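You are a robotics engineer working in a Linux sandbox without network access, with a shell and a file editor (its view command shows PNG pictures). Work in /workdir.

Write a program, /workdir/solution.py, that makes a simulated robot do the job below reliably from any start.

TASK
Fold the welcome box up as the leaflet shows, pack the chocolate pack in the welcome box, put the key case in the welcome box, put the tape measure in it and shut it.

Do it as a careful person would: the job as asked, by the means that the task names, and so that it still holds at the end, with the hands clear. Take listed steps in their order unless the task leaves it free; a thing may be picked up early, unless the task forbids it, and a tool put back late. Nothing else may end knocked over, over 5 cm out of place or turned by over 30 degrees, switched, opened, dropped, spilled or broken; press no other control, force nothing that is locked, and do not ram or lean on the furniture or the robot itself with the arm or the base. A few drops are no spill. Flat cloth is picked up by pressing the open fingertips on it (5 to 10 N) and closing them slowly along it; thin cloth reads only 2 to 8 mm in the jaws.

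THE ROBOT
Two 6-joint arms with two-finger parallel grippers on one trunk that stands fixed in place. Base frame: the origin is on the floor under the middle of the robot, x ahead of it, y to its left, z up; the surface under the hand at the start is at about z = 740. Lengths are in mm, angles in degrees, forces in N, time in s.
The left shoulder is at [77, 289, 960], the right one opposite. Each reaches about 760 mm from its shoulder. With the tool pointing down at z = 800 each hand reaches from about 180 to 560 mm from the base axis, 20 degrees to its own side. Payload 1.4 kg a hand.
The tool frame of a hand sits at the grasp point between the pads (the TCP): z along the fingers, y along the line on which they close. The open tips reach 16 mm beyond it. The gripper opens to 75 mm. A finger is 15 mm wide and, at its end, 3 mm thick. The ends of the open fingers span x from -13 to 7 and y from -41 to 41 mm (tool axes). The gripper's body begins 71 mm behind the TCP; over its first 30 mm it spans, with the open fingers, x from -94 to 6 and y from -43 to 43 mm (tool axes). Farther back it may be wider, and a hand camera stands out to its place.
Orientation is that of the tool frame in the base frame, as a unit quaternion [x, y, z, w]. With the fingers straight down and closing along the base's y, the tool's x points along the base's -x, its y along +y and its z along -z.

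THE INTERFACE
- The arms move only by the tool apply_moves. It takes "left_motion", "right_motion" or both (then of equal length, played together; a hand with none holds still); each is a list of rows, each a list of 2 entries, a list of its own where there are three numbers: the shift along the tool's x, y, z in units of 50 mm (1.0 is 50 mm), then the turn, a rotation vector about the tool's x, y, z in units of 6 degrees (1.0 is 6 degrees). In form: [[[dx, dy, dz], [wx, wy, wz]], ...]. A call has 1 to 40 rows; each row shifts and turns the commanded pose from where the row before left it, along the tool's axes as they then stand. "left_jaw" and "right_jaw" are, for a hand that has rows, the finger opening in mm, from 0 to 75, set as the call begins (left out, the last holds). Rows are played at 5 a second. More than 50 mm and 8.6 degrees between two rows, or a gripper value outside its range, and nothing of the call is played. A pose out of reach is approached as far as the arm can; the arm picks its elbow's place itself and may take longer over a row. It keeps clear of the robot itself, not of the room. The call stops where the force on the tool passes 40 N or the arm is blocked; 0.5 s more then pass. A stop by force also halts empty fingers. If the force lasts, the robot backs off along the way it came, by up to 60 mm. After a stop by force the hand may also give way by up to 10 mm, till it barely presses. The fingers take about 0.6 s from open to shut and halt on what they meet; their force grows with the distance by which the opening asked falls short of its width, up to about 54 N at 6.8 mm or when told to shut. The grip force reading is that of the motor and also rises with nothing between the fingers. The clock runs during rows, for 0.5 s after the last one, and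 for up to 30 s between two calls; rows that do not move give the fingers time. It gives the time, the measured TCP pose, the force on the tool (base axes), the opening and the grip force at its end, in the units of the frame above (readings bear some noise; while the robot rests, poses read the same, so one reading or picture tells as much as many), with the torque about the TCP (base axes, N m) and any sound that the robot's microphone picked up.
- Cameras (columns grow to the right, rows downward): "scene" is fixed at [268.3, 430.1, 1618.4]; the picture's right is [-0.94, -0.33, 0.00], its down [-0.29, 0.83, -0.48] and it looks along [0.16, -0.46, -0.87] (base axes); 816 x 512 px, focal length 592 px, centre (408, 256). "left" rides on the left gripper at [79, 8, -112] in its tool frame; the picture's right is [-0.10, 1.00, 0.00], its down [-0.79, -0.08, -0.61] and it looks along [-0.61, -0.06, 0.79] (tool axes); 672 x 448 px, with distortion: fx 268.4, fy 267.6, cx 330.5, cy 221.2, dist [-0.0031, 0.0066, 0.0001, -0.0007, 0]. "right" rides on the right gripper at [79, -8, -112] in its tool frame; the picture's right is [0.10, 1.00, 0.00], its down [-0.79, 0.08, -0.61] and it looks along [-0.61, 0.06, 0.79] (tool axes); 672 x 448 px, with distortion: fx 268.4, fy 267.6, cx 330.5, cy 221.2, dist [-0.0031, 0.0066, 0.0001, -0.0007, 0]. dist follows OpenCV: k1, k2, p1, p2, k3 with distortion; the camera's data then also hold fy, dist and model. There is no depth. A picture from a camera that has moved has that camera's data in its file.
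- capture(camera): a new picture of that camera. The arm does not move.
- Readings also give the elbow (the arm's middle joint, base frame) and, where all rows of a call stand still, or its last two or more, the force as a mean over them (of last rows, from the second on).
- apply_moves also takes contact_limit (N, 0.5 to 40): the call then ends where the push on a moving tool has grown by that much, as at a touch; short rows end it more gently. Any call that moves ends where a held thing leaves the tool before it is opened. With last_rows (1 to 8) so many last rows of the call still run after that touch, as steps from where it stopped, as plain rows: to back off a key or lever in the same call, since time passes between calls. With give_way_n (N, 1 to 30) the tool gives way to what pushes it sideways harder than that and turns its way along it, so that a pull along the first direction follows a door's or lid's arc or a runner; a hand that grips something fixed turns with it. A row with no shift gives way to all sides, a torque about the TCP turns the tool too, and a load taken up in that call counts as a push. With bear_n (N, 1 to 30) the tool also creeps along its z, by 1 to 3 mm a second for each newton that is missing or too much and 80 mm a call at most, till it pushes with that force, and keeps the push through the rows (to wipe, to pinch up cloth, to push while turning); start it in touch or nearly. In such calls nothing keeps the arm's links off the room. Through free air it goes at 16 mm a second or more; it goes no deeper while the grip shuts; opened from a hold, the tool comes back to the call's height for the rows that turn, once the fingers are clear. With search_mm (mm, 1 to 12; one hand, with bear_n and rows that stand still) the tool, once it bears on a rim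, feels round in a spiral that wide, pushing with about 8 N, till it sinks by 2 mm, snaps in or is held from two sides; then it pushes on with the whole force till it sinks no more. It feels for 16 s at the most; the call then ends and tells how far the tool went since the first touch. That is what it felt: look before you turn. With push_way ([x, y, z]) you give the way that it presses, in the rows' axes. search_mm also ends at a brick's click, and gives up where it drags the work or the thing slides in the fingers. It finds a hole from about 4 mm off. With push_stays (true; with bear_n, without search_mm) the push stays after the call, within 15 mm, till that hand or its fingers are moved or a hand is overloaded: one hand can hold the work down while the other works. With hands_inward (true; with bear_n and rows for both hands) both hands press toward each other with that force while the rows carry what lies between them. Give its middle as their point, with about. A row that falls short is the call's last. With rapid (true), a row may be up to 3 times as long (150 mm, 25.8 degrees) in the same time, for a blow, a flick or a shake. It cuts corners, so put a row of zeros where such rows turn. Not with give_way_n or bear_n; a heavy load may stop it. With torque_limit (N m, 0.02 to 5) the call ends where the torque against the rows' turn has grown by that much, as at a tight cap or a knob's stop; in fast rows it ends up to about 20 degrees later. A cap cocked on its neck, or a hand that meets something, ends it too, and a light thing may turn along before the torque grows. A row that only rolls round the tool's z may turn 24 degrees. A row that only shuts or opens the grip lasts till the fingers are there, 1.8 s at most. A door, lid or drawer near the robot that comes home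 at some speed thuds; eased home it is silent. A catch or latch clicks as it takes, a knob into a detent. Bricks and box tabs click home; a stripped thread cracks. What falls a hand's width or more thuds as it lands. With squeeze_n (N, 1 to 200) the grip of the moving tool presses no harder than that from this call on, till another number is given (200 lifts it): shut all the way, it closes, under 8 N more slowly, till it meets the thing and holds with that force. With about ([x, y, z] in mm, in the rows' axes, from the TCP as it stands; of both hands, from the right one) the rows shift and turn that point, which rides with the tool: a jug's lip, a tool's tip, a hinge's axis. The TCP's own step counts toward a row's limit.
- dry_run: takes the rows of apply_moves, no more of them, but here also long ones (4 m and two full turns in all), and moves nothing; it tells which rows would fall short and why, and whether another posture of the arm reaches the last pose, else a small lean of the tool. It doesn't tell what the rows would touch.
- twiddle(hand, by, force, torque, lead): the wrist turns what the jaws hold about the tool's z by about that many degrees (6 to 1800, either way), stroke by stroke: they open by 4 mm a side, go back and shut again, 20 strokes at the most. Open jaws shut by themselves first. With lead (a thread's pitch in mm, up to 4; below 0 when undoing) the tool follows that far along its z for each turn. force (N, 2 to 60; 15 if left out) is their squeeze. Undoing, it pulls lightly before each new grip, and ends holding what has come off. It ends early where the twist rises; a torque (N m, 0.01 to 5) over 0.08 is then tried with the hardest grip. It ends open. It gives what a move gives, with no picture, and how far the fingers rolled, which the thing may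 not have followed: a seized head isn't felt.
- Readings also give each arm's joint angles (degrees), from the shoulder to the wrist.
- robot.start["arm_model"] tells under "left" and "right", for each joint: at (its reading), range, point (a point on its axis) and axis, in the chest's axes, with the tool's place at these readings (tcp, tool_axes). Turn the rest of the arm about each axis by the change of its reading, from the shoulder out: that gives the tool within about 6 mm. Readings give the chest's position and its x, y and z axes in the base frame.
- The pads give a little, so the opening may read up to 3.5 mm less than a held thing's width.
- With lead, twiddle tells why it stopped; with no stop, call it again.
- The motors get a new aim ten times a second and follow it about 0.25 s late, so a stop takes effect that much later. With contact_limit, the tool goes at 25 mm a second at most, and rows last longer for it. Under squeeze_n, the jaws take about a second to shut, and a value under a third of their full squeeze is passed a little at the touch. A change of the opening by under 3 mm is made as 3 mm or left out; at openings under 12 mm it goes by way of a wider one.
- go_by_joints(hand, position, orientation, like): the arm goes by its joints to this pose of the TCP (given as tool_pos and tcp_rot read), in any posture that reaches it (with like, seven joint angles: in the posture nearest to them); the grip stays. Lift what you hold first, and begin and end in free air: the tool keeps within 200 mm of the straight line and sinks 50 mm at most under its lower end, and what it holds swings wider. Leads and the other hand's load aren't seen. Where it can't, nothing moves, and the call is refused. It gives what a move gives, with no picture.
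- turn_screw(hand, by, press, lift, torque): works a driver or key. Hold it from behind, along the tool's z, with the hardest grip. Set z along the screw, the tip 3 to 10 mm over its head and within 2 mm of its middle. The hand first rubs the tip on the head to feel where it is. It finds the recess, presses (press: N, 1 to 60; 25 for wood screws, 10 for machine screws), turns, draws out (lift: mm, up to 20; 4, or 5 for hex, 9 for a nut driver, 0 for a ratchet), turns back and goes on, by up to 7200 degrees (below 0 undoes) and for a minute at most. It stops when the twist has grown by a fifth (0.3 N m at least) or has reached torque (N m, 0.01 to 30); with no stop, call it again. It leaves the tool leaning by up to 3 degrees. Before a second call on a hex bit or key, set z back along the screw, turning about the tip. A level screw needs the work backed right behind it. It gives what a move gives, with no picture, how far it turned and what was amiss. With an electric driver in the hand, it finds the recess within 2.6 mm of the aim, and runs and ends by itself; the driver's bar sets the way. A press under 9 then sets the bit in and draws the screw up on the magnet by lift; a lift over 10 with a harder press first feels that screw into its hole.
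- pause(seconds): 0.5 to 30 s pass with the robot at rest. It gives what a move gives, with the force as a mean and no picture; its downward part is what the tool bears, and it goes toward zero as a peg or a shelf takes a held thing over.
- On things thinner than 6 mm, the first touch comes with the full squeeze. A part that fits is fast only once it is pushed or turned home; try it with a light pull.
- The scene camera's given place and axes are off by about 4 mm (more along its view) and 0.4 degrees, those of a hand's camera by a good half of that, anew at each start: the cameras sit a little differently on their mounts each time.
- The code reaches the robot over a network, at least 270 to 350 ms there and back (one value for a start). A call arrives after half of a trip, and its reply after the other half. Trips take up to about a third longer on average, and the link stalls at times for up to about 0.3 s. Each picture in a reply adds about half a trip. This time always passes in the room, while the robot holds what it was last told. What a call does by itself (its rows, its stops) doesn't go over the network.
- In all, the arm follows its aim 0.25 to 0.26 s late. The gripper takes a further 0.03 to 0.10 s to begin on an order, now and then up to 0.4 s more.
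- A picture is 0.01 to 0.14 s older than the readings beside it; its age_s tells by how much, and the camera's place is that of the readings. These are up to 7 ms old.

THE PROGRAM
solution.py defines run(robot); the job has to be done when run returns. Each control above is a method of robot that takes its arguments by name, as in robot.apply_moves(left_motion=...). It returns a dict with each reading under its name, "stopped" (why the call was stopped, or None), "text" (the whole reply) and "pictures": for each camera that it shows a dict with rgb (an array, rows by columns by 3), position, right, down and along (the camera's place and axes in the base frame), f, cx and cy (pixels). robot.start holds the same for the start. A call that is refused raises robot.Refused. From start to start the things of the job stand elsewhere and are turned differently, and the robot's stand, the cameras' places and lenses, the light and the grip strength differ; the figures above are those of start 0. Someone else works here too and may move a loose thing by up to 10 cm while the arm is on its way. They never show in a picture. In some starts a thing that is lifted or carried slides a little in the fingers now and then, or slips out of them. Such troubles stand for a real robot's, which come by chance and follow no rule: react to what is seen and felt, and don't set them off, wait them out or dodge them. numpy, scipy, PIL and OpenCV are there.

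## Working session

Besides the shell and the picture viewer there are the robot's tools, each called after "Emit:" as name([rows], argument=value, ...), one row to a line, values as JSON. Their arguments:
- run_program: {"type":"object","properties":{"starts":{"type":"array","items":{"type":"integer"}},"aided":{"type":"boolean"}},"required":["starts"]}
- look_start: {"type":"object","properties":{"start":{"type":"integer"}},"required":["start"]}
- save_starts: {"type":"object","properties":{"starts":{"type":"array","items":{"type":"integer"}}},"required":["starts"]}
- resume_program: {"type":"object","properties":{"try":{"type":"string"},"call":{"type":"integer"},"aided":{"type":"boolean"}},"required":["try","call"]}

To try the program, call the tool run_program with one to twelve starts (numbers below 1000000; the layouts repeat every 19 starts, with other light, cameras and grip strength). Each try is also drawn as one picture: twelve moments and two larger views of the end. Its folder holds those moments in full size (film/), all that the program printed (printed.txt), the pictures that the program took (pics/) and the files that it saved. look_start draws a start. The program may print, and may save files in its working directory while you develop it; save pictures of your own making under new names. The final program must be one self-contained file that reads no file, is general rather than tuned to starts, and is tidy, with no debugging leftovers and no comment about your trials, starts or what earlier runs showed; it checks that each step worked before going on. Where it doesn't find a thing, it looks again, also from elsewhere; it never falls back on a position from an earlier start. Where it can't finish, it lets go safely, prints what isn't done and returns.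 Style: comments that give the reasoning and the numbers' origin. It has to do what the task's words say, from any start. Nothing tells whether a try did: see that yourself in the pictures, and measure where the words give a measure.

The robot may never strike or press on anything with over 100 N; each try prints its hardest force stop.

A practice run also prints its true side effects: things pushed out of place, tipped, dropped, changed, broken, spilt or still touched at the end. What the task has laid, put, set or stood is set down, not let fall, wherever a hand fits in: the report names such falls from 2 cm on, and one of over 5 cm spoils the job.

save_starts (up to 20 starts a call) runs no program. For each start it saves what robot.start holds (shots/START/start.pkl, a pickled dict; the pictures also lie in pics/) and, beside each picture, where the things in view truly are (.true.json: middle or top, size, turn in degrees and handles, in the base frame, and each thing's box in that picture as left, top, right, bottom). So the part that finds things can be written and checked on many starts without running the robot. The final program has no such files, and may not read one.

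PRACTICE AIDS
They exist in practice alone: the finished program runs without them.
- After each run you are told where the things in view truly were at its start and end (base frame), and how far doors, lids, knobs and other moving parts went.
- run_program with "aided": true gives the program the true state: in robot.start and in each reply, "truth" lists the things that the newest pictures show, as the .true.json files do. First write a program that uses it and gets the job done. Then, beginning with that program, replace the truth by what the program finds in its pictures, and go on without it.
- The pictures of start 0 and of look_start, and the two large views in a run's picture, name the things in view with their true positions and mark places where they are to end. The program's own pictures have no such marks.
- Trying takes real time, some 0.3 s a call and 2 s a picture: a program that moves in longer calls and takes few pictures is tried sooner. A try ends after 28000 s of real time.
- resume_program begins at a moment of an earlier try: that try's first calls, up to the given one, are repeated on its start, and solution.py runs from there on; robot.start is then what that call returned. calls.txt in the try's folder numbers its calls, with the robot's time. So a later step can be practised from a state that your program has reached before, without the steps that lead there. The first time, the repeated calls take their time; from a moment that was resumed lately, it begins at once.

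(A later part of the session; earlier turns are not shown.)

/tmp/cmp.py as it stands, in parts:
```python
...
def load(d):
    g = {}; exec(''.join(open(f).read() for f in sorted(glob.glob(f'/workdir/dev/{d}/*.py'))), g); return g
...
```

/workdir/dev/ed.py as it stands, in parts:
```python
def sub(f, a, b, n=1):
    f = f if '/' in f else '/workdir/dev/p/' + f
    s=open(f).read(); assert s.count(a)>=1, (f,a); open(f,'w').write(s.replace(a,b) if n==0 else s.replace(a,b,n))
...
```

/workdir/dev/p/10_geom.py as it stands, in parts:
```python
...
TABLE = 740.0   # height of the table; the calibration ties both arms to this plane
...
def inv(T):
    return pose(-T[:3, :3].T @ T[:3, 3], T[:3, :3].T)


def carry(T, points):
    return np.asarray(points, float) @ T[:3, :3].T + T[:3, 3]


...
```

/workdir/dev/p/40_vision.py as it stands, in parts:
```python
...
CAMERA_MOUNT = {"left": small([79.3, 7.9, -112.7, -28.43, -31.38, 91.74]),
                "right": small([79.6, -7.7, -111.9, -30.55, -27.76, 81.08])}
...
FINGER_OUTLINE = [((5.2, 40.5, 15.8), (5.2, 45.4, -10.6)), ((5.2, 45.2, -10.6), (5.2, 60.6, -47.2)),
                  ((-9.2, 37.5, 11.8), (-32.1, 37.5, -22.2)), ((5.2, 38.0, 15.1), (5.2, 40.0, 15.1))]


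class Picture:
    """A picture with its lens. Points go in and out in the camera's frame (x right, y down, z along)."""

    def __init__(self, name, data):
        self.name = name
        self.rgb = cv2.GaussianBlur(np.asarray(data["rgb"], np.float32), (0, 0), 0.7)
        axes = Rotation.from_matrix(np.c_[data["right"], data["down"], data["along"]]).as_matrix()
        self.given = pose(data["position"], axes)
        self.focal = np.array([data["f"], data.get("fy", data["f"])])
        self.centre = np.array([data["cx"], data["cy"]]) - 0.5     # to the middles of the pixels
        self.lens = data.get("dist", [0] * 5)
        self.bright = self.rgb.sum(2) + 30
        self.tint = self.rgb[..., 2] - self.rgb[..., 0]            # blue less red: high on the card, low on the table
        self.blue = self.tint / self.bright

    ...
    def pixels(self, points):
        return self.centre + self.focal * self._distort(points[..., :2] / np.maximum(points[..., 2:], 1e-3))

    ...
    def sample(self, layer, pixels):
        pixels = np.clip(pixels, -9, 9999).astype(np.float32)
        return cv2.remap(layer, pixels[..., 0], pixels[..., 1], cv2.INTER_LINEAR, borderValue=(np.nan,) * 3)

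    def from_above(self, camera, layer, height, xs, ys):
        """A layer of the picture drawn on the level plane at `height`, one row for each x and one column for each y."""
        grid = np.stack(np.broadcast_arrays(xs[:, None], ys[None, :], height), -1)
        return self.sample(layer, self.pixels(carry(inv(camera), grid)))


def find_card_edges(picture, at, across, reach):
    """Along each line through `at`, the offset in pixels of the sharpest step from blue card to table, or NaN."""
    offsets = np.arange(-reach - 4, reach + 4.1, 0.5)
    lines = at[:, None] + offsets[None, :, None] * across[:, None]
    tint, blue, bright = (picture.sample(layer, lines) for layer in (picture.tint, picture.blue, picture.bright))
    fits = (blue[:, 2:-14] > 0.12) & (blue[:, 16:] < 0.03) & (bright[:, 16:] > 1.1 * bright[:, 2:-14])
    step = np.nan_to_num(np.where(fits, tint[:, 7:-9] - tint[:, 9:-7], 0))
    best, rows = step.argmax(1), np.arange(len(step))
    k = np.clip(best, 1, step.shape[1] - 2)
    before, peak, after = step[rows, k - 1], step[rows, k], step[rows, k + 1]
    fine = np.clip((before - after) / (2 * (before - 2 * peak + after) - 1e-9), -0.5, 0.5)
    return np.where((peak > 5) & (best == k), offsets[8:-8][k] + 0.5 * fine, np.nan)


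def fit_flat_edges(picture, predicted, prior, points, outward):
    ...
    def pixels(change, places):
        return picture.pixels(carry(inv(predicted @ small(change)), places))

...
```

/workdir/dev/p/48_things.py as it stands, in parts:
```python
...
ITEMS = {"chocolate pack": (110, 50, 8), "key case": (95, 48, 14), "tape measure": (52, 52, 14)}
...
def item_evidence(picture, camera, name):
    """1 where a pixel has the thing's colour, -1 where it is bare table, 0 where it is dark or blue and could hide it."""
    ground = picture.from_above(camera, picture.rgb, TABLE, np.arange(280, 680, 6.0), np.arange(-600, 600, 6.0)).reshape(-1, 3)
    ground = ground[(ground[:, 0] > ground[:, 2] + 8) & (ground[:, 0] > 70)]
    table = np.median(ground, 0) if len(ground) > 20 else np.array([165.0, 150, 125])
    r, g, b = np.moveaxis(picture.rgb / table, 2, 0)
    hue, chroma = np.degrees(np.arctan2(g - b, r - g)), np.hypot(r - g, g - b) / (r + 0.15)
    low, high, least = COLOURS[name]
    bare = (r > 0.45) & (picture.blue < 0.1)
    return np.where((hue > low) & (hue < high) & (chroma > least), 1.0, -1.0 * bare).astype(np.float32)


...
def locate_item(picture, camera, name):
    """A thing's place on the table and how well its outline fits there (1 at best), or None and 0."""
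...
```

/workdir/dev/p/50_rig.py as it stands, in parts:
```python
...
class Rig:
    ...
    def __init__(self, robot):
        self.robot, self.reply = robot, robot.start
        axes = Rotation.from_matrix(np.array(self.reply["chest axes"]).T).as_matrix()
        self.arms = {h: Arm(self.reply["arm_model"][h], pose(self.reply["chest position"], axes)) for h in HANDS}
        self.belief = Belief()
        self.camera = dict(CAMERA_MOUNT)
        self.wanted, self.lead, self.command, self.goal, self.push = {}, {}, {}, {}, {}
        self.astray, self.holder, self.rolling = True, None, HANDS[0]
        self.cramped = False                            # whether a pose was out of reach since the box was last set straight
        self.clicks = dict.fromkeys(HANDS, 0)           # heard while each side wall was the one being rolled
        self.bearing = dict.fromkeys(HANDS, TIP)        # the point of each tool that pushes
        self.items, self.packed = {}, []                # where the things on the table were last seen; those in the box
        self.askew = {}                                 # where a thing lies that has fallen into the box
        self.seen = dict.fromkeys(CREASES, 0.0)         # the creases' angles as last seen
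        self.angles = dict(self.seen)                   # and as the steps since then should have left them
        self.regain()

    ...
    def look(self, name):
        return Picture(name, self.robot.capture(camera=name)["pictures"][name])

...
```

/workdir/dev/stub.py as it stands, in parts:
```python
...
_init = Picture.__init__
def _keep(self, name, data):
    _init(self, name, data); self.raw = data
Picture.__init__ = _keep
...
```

```bash
cd /workdir/dev; cp -r p p_099; cat > /tmp/e.py <<'E'
from ed import *
sub('p/40_vision.py', '''((5.2, 38.0, 15.1), (5.2, 40.0, 15.1))]
''', '''((5.2, 38.0, 15.1), (5.2, 40.0, 15.1))]
# The bare table in a camera without a colour cast (red, green, blue). All limits on colours below are meant for this balance.
TABLE_COLOUR = np.array([165.0, 150, 125])
''')
sub('p/40_vision.py', '''    def __init__(self, name, data):
        self.name = name
        self.rgb = cv2.GaussianBlur(np.asarray(data["rgb"], np.float32), (0, 0), 0.7)
''', '''    def __init__(self, name, data, balance=(1, 1, 1)):
        self.name = name
        self.rgb = cv2.GaussianBlur(np.asarray(data["rgb"], np.float32), (0, 0), 0.7) * np.float32(balance)
''')
sub('p/40_vision.py', '''        return self.sample(layer, self.pixels(carry(inv(camera), grid)))

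''', '''        return self.sample(layer, self.pixels(carry(inv(camera), grid)))

    def ground(self, camera):
        """The colours seen on a grid over the part of the table that lies before the robot."""
        colours = self.from_above(camera, self.rgb, TABLE, np.arange(280, 680, 6.0), np.arange(-600, 600, 6.0)).reshape(-1, 3)
        return colours[np.isfinite(colours[:, 0])]


def white_balance(picture):
    """The gains that take a camera's colour cast out. The table is what shows most red; card, arms and shadows have far less."""
    ground = picture.ground(picture.given)
    if len(ground) < 500:
        return np.ones(3)
    table = np.median(ground[ground[:, 0] > 0.7 * np.percentile(ground[:, 0], 90)], 0)
    return TABLE_COLOUR / TABLE_COLOUR.sum() * table.sum() / table

''')
sub('p/48_things.py', '''    ground = picture.from_above(camera, picture.rgb, TABLE, np.arange(280, 680, 6.0), np.arange(-600, 600, 6.0)).reshape(-1, 3)
''', '''    ground = picture.ground(camera)
''')
sub('p/48_things.py', 'np.array([165.0, 150, 125])', 'TABLE_COLOUR')
sub('p/50_rig.py', '''        self.camera = dict(CAMERA_MOUNT)
''', '''        self.camera = dict(CAMERA_MOUNT)
        self.balance = {name: white_balance(Picture(name, data)) for name, data in self.reply["pictures"].items()}
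''')
sub('p/50_rig.py', '''self.robot.capture(camera=name)["pictures"][name])''', '''self.robot.capture(camera=name)["pictures"][name], self.balance[name])''')
sub('stub.py', '''def _keep(self, name, data):
    _init(self, name, data); self.raw = data''', '''def _keep(self, name, data, *a):
    _init(self, name, data, *a); self.raw = data''')
E
PYTHONPATH=. python3 /tmp/e.py; cat /tmp/cmp.py; cat p/60_survey.py; cat p/99_run.py; ls ../runs/099_start139 ../runs/099_start139/pics
```

```text
# the tidied fit has to give the same numbers as before on a saved look
import glob, pickle, sys, os
os.chdir('/tmp')
def load(d):
    g = {}; exec(''.join(open(f).read() for f in sorted(glob.glob(f'/workdir/dev/{d}/*.py'))), g); return g
res = []
for d in ('p_098', 'p'):
    g = load(d); np, cv2 = g['np'], g['cv2']; out = []
    for f in sorted(glob.glob('/workdir/runs/098_start22/d*_box.pkl'))[::4]:
        D = pickle.load(open(f, 'rb'))
        views = [g['View'](g['Picture'](n, {**raw, 'rgb': cv2.imdecode(raw['png'], 1)}), cam, D['camera'].get(n)) for n, raw, cam in D['pictures']]
        fit = g['BoxFit'](views, D['place'], D['angles'], np.array([6, 6, 4.]), [], []); fit.follow(); fit.worth(fit.state, 3)
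        p, q = g['locate_item'](views[0].picture, views[0].camera, 'key case')
        out.append(np.r_[fit.state[:19], fit.share, fit.worth(fit.state, 3), q])
    res.append(np.array(out))
print(res[0].shape, abs(res[0] - res[1]).max())


# ---------------------------------------------------------------- finding the blank and calibrating on it

PARK = {h: tip_at([270, 400 * SIDE[h], 930], attitude(-20 * SIDE[h])) for h in HANDS}


def view_of(target, rotation, height):
    """The tool pose from which the hand's camera sees `target` above the fingers, the tips `height` over the table."""
    line = rotation @ unit([-0.33, 0, 0.95])
    lens = rotation @ (np.array([79.0, 0, -112]) - TIP)
    rise = TABLE + height + lens[2] - target[2]
    return tip_at(np.asarray(target) + line * rise / line[2] - lens, rotation)


def locate_blank(rig):
    """Find the flat blank with the hands parked; should the scene camera not show it, by a hand's camera."""
    for name in ("scene", *HANDS):
        stops = dict(PARK)
        if name in HANDS:
            stops[name] = rig.eased(name, view_of([440, 0, TABLE], attitude(-45 * SIDE[name], 10), 260))
        rig.travel(stops)
        view = rig.view(name)
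        place, worth = find_blank(view.picture, view.camera)
        log('blank', place, worth)  # dev
        rig.belief.box_seen(place, np.diag([30.0, 30, 10]) ** 2)
        if worth > 0.4 and rig.sight_blank(view.picture):
            return
    raise GiveUp("finding the flat box")


def calibrate(rig, hand):
    """Picture the blank from postures like those of the work, to learn this arm's hidden errors."""
    side, sighted = SIDE[hand], 0
    # The point looked at in the box's frame, the tips' height, and the hand's yaw, pitch and roll.
    views = [((30, 20), 170, -45, 0, 0), ((20, 60), 110, -10, 0, -30), ((0, 60), 90, -95, 5, 0),
             ((-40, -40), 80, -60, 10, 25), ((60, -60), 90, -40, 25, -20), ((80, 80), 70, -20, 25, 0),
             ((-30, 130), 60, -70, -10, -15), ((0, 130), 70, 15, 5, -40)]
    for number, ((u, v), height, yaw, pitch, roll) in enumerate(views * 2):
        if number >= len(views) and sighted >= 6:
            break
        target = carry(rig.belief.box(), [u, side * v, 0])
        poses = (view_of(target, attitude(side * yaw, pitch + extra, side * roll), height) for extra in (0, 10, 20, 30))
        T = next((T for T in poses if rig.reach(hand, [between(rig.goal[hand], T, t) for t in (0.3, 0.6, 1)]) > 5), None)
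        if T is None:
            continue
        # The open fingers show how the camera sits on its mount; shut, they hide less.
        mounted = rig.camera[hand] is not CAMERA_MOUNT[hand]
        rig.move({hand: T}, 160, jaws={hand: 0 if mounted else 75}, wait=2)
        picture = rig.look(hand)
        shift = None if mounted else fit_fingers(picture)
        if shift is not None:
            log(hand, 'camera shift', shift)  # dev
            rig.camera[hand] = pose(shift) @ CAMERA_MOUNT[hand]
        if rig.sight_blank(picture):
            sighted += 1
        else:
            locate_blank(rig)       # someone may have moved it
    rig.move({hand: PARK[hand]}, 180)
    if sighted < 4:
        raise GiveUp(f"calibrating the {hand} arm")


def survey(rig):
    locate_blank(rig)
    for hand in HANDS:
        calibrate(rig, hand)


# ---------------------------------------------------------------- the job

WALL_UP, EAR_IN, WING_IN = 76, 76, 84     # least angles at which the next fold still clears these panels


def attempt(rig, what, done, step, first=None, look=inspect, tries=4):
    """Repeat a step until a look shows it done, and tell whether it is. `first` has to be seen to before each try."""
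    for _ in range(tries):
        if done():
            break
        try:
            if first:
                first()
            log('>>', what)  # dev
            mark(rig, what)  # dev
            step()
            look(rig)
        except Snag as snag:
            print(f"{what}: {snag}; looking again")
            log('SNAG', snag)  # dev
            recover(rig, look)
    return done()


def achieve(rig, what, *how, **options):
    """Attempt a step without which the job cannot go on."""
    if not attempt(rig, what, *how, **options):
        raise GiveUp(what)


def recover(rig, look):
    rig.belief.box_moved(15, 8)
    for _ in range(3):
        try:
            back_off(rig)
            return look(rig)
        except Snag as snag:
            print(f"backing off: {snag}")
            log('SNAG AGAIN', snag)  # dev
    raise GiveUp("getting the hands clear")


def stands_at(rig, goal, shift, angle):
    miss = abs(place_of(rig.belief.box()) - goal)
    return miss[:2].max() < shift and miss[2] < angle


def clear_way(rig, room, margin=4):
    """Move aside whatever lies nearer than `margin` to where the card and the fingers are going."""
    for _ in range(len(ITEMS) + 2):
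        name = next(iter(room.in_the_way(margin)), None)
        if name is None:
            return
        achieve(rig, f"moving the {name} aside", lambda: name not in room.in_the_way(margin), lambda: set_aside(rig, name, room),
                look=lambda rig: find_items(rig, name))
        if rig.angles["back"] > 20:
            inspect(rig)


def straighten(rig, room, shift=15, angle=5):
    """Bring the box to where both arms reach all its parts."""
    if rig.cramped:
        shift, angle, rig.cramped = 7, 2.5, False
    attempt(rig, "setting the box straight", lambda: stands_at(rig, room.home, shift, angle), lambda: shift_box(rig, room.home),
            lambda: clear_way(rig, room), tries=6)
    if not stands_at(rig, room.home, 35, 12):
        raise GiveUp("setting the box straight")


def raise_walls(rig, room):
    """Steps 1 and 2 of the leaflet. The hands work on these walls from the sides, so the blank is turned for them."""
    if rig.angles['left back ear'] > 50: return  # dev
    if rig.angles['back'] < 20:  # dev
        achieve(rig, "turning the blank", lambda: stands_at(rig, room.turned, 25, 8), lambda: swing_blank(rig, room.turned),
                lambda: clear_way(rig, room, 16))
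    for wall, fold in (("back", fold_back), ("front", fold_front)):
        achieve(rig, f"folding the {wall} wall up", lambda: rig.angles[wall] >= WALL_UP, lambda: fold(rig),
                lambda: clear_way(rig, room))


def turn_in_ears(rig, room, hand, least=EAR_IN):
    """Step 3 of the leaflet."""
    achieve(rig, f"folding the {hand} ears in",
            lambda: min(rig.angles[f"{hand} {wall} ear"] for wall in ("front", "back")) >= least,
            lambda: fold_ears(rig, hand), lambda: straighten(rig, room, 18, 6))


def close_side(rig, room, hand):
    """Steps 4 and 5 of the leaflet."""
    def prepare():
        flat = rig.angles[hand + " outer"] < 20
        if flat:
            turn_in_ears(rig, room, hand, EAR_IN - 8)
        if not any(map(rig.locked, HANDS)):
            # The wing that is pinched stays a little bent, so it had better be the far one, unless this flap is in the way.
            # A roll that failed has dragged the back wall out to about 83 degrees, where it is hard to tell from upright.
            least, tries = (81, 3) if flat else (87, 1)
            attempt(rig, "setting the walls upright", lambda: min(rig.angles["front"], rig.angles["back"]) >= least,
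                    lambda: square_walls(rig, OTHER[hand] if flat else hand), lambda: straighten(rig, room, 22, 8), tries=tries)
        straighten(rig, room, 18, 7)
        clear_way(rig, room)

    achieve(rig, f"rolling the {hand} side wall", lambda: rig.locked(hand), lambda: fold_side(rig, hand), prepare)


def fold_box(rig, room):
    raise_walls(rig, room)
    for hand in HANDS:
        if not rig.locked('left'):  # dev
            turn_in_ears(rig, room, hand)
    for hand in HANDS:
        close_side(rig, room, hand)
        # With one side locked the back wall stands firm, and the lid can be bent out of the hands' way.
        if not rig.packed:  # dev
            achieve(rig, "bending the lid back", lambda: rig.angles["lid"] < -10, lambda: open_lid(rig),
                    lambda: straighten(rig, room, 22, 8))


def make_room(rig, room, name):
    """Slide the box away from a thing that has fallen against it. Straightening the box then moves that thing aside."""
    if name in rig.items:
        u, v, _ = carry(inv(rig.belief.box()), item_corners(name, rig.items[name])).T
        if abs(v).min() < 125 and u.min() < 70 and u.max() > -70:
            shift_box(rig, place_of(rig.belief.box()) - [0, np.sign(v.mean()) * 85, 0])
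            inspect(rig)
            find_items(rig, name)
    straighten(rig, room, 25, 10)


def pack_box(rig, room):
    for name in ITEMS:
        achieve(rig, f"packing the {name}", lambda: name in rig.packed, lambda: pack(rig, name, room),
                lambda: make_room(rig, room, name), lambda rig: check_packed(rig, name, room), tries=6)


def close_box(rig, room):
    """Steps 6 and 7 of the leaflet."""
    angles = rig.angles

    def wings():
        return min(angles[hand + " wing"] for hand in HANDS)

    def ready():
        straighten(rig, room)

    def fold_flaps():
        if angles["lid"] > 65:      # only the tuck flap, when it is inside, keeps the lid so far down
            return
        achieve(rig, "lifting the lid again", lambda: angles["lid"] < 14, lambda: lift_lid(rig))
        achieve(rig, "folding the wings in", lambda: wings() >= 35, lambda: swing_wings(rig), ready)
        achieve(rig, "squaring the wings", lambda: wings() >= WING_IN, lambda: clamp_wings(rig), ready)
        achieve(rig, "folding the tuck flap", lambda: angles["tuck"] >= TUCK_REST - 8, lambda: crease_tuck(rig), ready)
        ready()

    # The pictures read a shut lid up to 4 degrees too low.
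    achieve(rig, "shutting the lid", lambda: angles["lid"] >= 85.5, lambda: shut_lid(rig), fold_flaps,
            lambda rig: inspect(rig, LOW))


def job(rig):
    if not hasattr(rig, 'room'):  # dev
        survey(rig)
        rig.room = Workspace(rig)
        gauge(rig)  # dev
        find_items(rig, *ITEMS)
    room = rig.room
    fold_box(rig, room)
    pack_box(rig, room)
    close_box(rig, room)


def left_undone(rig):
    undone = [] if all(map(rig.locked, HANDS)) else ["the box is not folded up"]
    undone += [f"the {name} is not packed" for name in ITEMS if name not in rig.packed]
    return undone + ["the lid is not shut"]


def run(robot):
    rig = Rig(robot)
    try:
        job(rig)
        print("The box is folded, packed and shut.")
    except (GiveUp, Snag, robot.Refused, np.linalg.LinAlgError) as trouble:
        print(f"Gave up ({trouble}): {'; '.join(left_undone(rig))}.")
        try:
            back_off(rig)
        except (Snag, robot.Refused) as trouble:
            print(f"The hands could not be drawn back ({trouble}).")
../runs/099_start139:
calls.txt
film
film.png
pics
printed.txt
solution.py

../runs/099_start139/pics:
000_left.json
000_left.png
000_right.json
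000_right.png
000_scene.json
000_scene.png
005_scene.json
005_scene.png
007_left.json
007_left.png
010_left.json
010_left.png
012_left.json
012_left.png
015_scene.json
015_scene.png
017_left.json
017_left.png
020_left.json
020_left.png
023_left.json
023_left.png
025_left.json
025_left.png
028_left.json
028_left.png
030_scene.json
030_scene.png
034_right.json
034_right.png
036_right.json
036_right.png
039_right.json
039_right.png
041_right.json
041_right.png
044_right.json
044_right.png
046_right.json
046_right.png
049_right.json
049_right.png
051_right.json
051_right.png
054_left.json
054_left.png
055_scene.json
055_scene.png
057_left.json
057_left.png
058_right.json
058_right.png
059_scene.json
059_scene.png
061_left.json
061_left.png
062_right.json
062_right.png
063_scene.json
063_scene.png
065_left.json
065_left.png
066_right.json
066_right.png
067_scene.json
067_scene.png
069_left.json
069_left.png
070_right.json
070_right.png
071_scene.json
071_scene.png
073_right.json
073_right.png
094_right.json
094_right.png
096_left.json
096_left.png
099_left.json
099_left.png
100_scene.json
100_scene.png
102_left.json
102_left.png
104_left.json
104_left.png
105_scene.json
105_scene.png
107_left.json
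107_left.png
109_left.json
109_left.png
110_scene.json
110_scene.png
112_left.json
112_left.png
114_left.json
114_left.png
115_scene.json
115_scene.png
117_left.json
117_left.png
119_left.json
119_left.png
120_scene.json
120_scene.png
122_left.json
122_left.png
124_left.json
124_left.png
125_scene.json
125_scene.png
133_left.json
133_left.png
134_scene.json
134_scene.png
136_left.json
136_left.png
138_left.json
138_left.png
139_scene.json
139_scene.png
141_left.json
141_left.png
143_left.json
143_left.png
144_scene.json
144_scene.png
146_left.json
146_left.png
148_left.json
148_left.png
149_scene.json
149_scene.png
151_left.json
151_left.png
153_left.json
153_left.png
154_scene.json
154_scene.png
156_left.json
156_left.png
158_left.json
158_left.png
159_scene.json
159_scene.png
161_left.json
161_left.png
163_left.json
163_left.png
164_scene.json
164_scene.png
169_left.json
169_left.png
170_scene.json
170_scene.png
172_left.json
172_left.png
174_left.json
174_left.png
175_scene.json
175_scene.png
177_left.json
177_left.png
179_left.json
179_left.png
180_scene.json
180_scene.png
182_left.json
182_left.png
184_left.json
184_left.png
185_scene.json
185_scene.png
187_left.json
187_left.png
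189_left.json
189_left.png
190_scene.json
190_scene.png
192_left.json
192_left.png
194_left.json
194_left.png
195_scene.json
195_scene.png
197_left.json
197_left.png
199_left.json
199_left.png
200_scene.json
200_scene.png
205_left.json
205_left.png
206_scene.json
206_scene.png
208_left.json
208_left.png
210_left.json
210_left.png
211_scene.json
211_scene.png
213_left.json
213_left.png
215_left.json
215_left.png
216_scene.json
216_scene.png
218_left.json
218_left.png
220_left.json
220_left.png
221_scene.json
221_scene.png
223_left.json
223_left.png
225_left.json
225_left.png
226_scene.json
226_scene.png
228_left.json
228_left.png
230_left.json
230_left.png
231_scene.json
231_scene.png
233_left.json
233_left.png
235_left.json
235_left.png
236_scene.json
236_scene.png
241_left.json
241_left.png
242_scene.json
242_scene.pngTraceback (most recent call last):
  File "/tmp/e.py", line 42, in <module>
    sub('stub.py', '''def _keep(self, name, data):
    ~~~^^^^^^^^^^^^^^^^^^^^^^^^^^^^^^^^^^^^^^^^^^^
        _init(self, name, data); self.raw = data''', '''def _keep(self, name, data, *a):
        ^^^^^^^^^^^^^^^^^^^^^^^^^^^^^^^^^^^^^^^^^^^^^^^^^^^^^^^^^^^^^^^^^^^^^^^^^^^^^^^^
        _init(self, name, data, *a); self.raw = data''')
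        ^^^^^^^^^^^^^^^^^^^^^^^^^^^^^^^^^^^^^^^^^^^^^^^^
  File "/workdir/dev/ed.py", line 3, in sub
    s=open(f).read(); assert s.count(a)>=1, (f,a); open(f,'w').write(s.replace(a,b) if n==0 else s.replace(a,b,n))
      ~~~~^^^
FileNotFoundError: [Errno 2] No such file or directory: '/workdir/dev/p/stub.py'
```

```bash
cd /workdir/dev; cat ed.py; python3 - <<'E'
s=open('stub.py').read()
s=s.replace('''def _keep(self, name, data):
    _init(self, name, data); self.raw = data''', '''def _keep(self, name, data, *a):
    _init(self, name, data, *a); self.raw = data''')
open('stub.py','w').write(s)
E
diff -r p_099 p; cat > /tmp/t.py <<'E'
import glob, json, os, sys, pickle
os.chdir('/tmp')
g = {}; exec(''.join(open(f).read() for f in sorted(glob.glob('/workdir/dev/p/*.py'))), g); globals().update(g)
np.set_printoptions(precision=2, suppress=True, linewidth=200)
def data(f):
    d = json.load(open(f[:-4] + '.json')); d['rgb'] = cv2.imread(f)[..., ::-1]; return d
R='/workdir/runs/099_start139/pics/'
bal={c: white_balance(Picture(c, data(R+f'000_{c}.png'))) for c in ('scene','left','right')}
print(bal)
for f in sorted(glob.glob(R+'*_left.png'))[:30:2]:
    out=[]
    for b in ((1,1,1), bal['left']):
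        p=Picture('left',data(f),b)
        out.append([round(locate_item(p,p.given,n)[1],2) for n in ITEMS])
    G=p.ground(p.given)
    print(f[-12:], out, np.median(G[G[:,0]>0.7*np.percentile(G[:,0],90)],0))
print(min(len(Picture(c,s['pictures'][c]).ground(Picture(c,s['pictures'][c]).given)) for s in (pickle.load(open(d,'rb')) for d in glob.glob('/workdir/shots/*/start.pkl')) for c in ('scene','left','right')))
ims=[np.clip(Picture('left',data(R+n),b).rgb,0,255).astype(np.uint8)[...,::-1] for n in ('000_left.png','096_left.png') for b in ((1,1,1),bal['left'])]
cv2.imwrite('/tmp/wb.png',np.vstack([np.hstack(ims[:2]),np.hstack(ims[2:])]))
E
python3 /tmp/t.py
```

```text
def sub(f, a, b, n=1):
    f = f if '/' in f else '/workdir/dev/p/' + f
    s=open(f).read(); assert s.count(a)>=1, (f,a); open(f,'w').write(s.replace(a,b) if n==0 else s.replace(a,b,n))
def between(f, a, b, new):
    f = f if '/' in f else '/workdir/dev/p/' + f
    s=open(f).read(); i=s.index(a); j=s.index(b,i) if b else len(s); open(f,'w').write(s[:i]+new+s[j:])
diff -r p_099/40_vision.py p/40_vision.py
10a11,12
> # The bare table in a camera without a colour cast (red, green, blue). All limits on colours below are meant for this balance.
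> TABLE_COLOUR = np.array([165.0, 150, 125])
16c18
<     def __init__(self, name, data):
---
>     def __init__(self, name, data, balance=(1, 1, 1)):
18c20
<         self.rgb = cv2.GaussianBlur(np.asarray(data["rgb"], np.float32), (0, 0), 0.7)
---
>         self.rgb = cv2.GaussianBlur(np.asarray(data["rgb"], np.float32), (0, 0), 0.7) * np.float32(balance)
53a56,69
> 
>     def ground(self, camera):
>         """The colours seen on a grid over the part of the table that lies before the robot."""
>         colours = self.from_above(camera, self.rgb, TABLE, np.arange(280, 680, 6.0), np.arange(-600, 600, 6.0)).reshape(-1, 3)
>         return colours[np.isfinite(colours[:, 0])]
> 
> 
> def white_balance(picture):
>     """The gains that take a camera's colour cast out. The table is what shows most red; card, arms and shadows have far less."""
>     ground = picture.ground(picture.given)
>     if len(ground) < 500:
>         return np.ones(3)
>     table = np.median(ground[ground[:, 0] > 0.7 * np.percentile(ground[:, 0], 90)], 0)
>     return TABLE_COLOUR / TABLE_COLOUR.sum() * table.sum() / table
diff -r p_099/48_things.py p/48_things.py
23c23
<     ground = picture.from_above(camera, picture.rgb, TABLE, np.arange(280, 680, 6.0), np.arange(-600, 600, 6.0)).reshape(-1, 3)
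---
>     ground = picture.ground(camera)
25c25
<     table = np.median(ground, 0) if len(ground) > 20 else np.array([165.0, 150, 125])
---
>     table = np.median(ground, 0) if len(ground) > 20 else TABLE_COLOUR
diff -r p_099/50_rig.py p/50_rig.py
21a22
>         self.balance = {name: white_balance(Picture(name, data)) for name, data in self.reply["pictures"].items()}
277c278
<         return Picture(name, self.robot.capture(camera=name)["pictures"][name])
---
>         return Picture(name, self.robot.capture(camera=name)["pictures"][name], self.balance[name])
{'scene': array([1.04, 1.  , 0.96]), 'left': array([1.21, 0.97, 0.84]), 'right': array([1.05, 1.  , 0.94])}
000_left.png [[0.0, 0.0, 0.0], [np.float64(0.74), np.float64(0.74), np.float64(0.84)]] [232.52 211.38 176.15]
010_left.png [[np.float64(0.44), 0.0, 0.0], [np.float64(0.62), 0.0, np.float64(0.07)]] [237.14 215.93 181.27]
017_left.png [[0.0, 0.0, 0.0], [0.0, 0.0, np.float64(0.39)]] [195.98 179.41 151.29]
023_left.png [[0.0, 0.0, 0.0], [np.float64(0.45), 0.0, 0.0]] [211.42 193.01 162.51]
028_left.png [[0.0, 0.0, 0.0], [np.float64(0.63), np.float64(0.86), np.float64(0.69)]] [204.3  186.78 157.69]
057_left.png [[0.0, 0.0, 0.0], [0.0, np.float64(0.9), 0.0]] [210.07 192.4  161.34]
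065_left.png [[0.0, 0.0, 0.0], [0.0, np.float64(0.92), 0.0]] [207.05 189.52 157.54]
096_left.png [[0.0, 0.0, 0.0], [0.0, np.float64(0.89), np.float64(0.82)]] [186.41 170.25 140.94]
102_left.png [[0.0, 0.0, 0.0], [0.0, np.float64(0.9), np.float64(0.81)]] [193.96 177.26 147.21]
107_left.png [[0.0, 0.0, 0.0], [0.0, np.float64(0.9), np.float64(0.82)]] [188.96 172.43 142.65]
112_left.png [[0.0, 0.0, 0.0], [0.0, np.float64(0.9), np.float64(0.82)]] [192.78 176.14 145.87]
117_left.png [[0.0, 0.0, 0.0], [0.0, np.float64(0.9), np.float64(0.82)]] [170.56 155.9  129.02]
122_left.png [[0.0, 0.0, 0.0], [0.0, np.float64(0.9), np.float64(0.82)]] [202.29 184.56 153.  ]
133_left.png [[0.0, 0.0, 0.0], [np.float64(0.64), 0.0, np.float64(0.06)]] [228.46 208.82 175.15]
138_left.png [[0.0, 0.0, 0.0], [0.0, np.float64(0.92), np.float64(0.83)]] [243.28 221.92 187.08]
6638
```

View /tmp/wb.png

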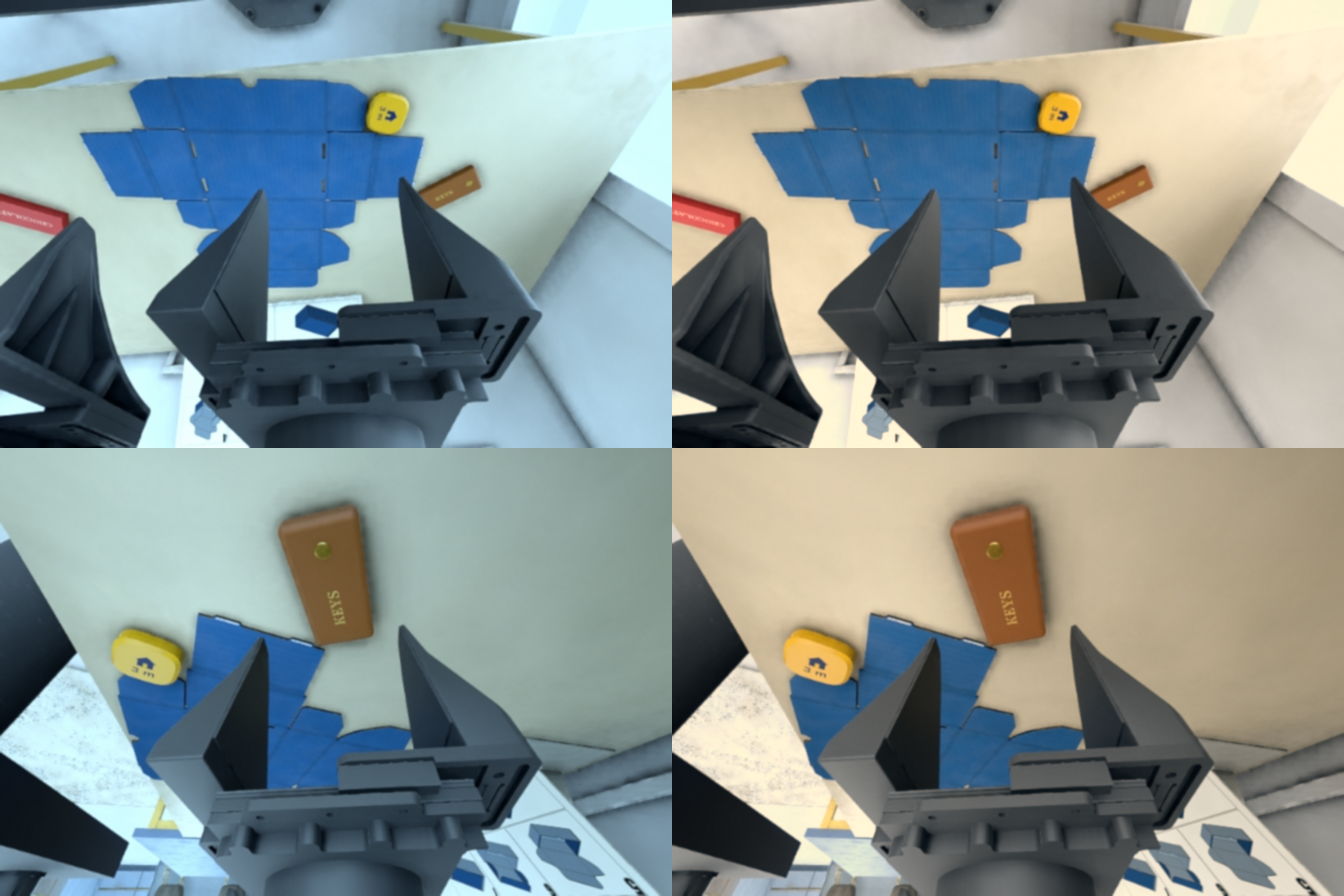

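```bash
cd /workdir; python3 dev/final.py; wc -l solution.py; awk 'length>130' solution.py | head; python3 -c "import ast;ast.parse(open('solution.py').read())"; cp solution.py dev/final_100.py
```

```text
undefined set()
unused {'__init__', 'run', '_'}
unused attrs set()
2490 lines; 0 over 130; longest 130
2489 solution.py
```

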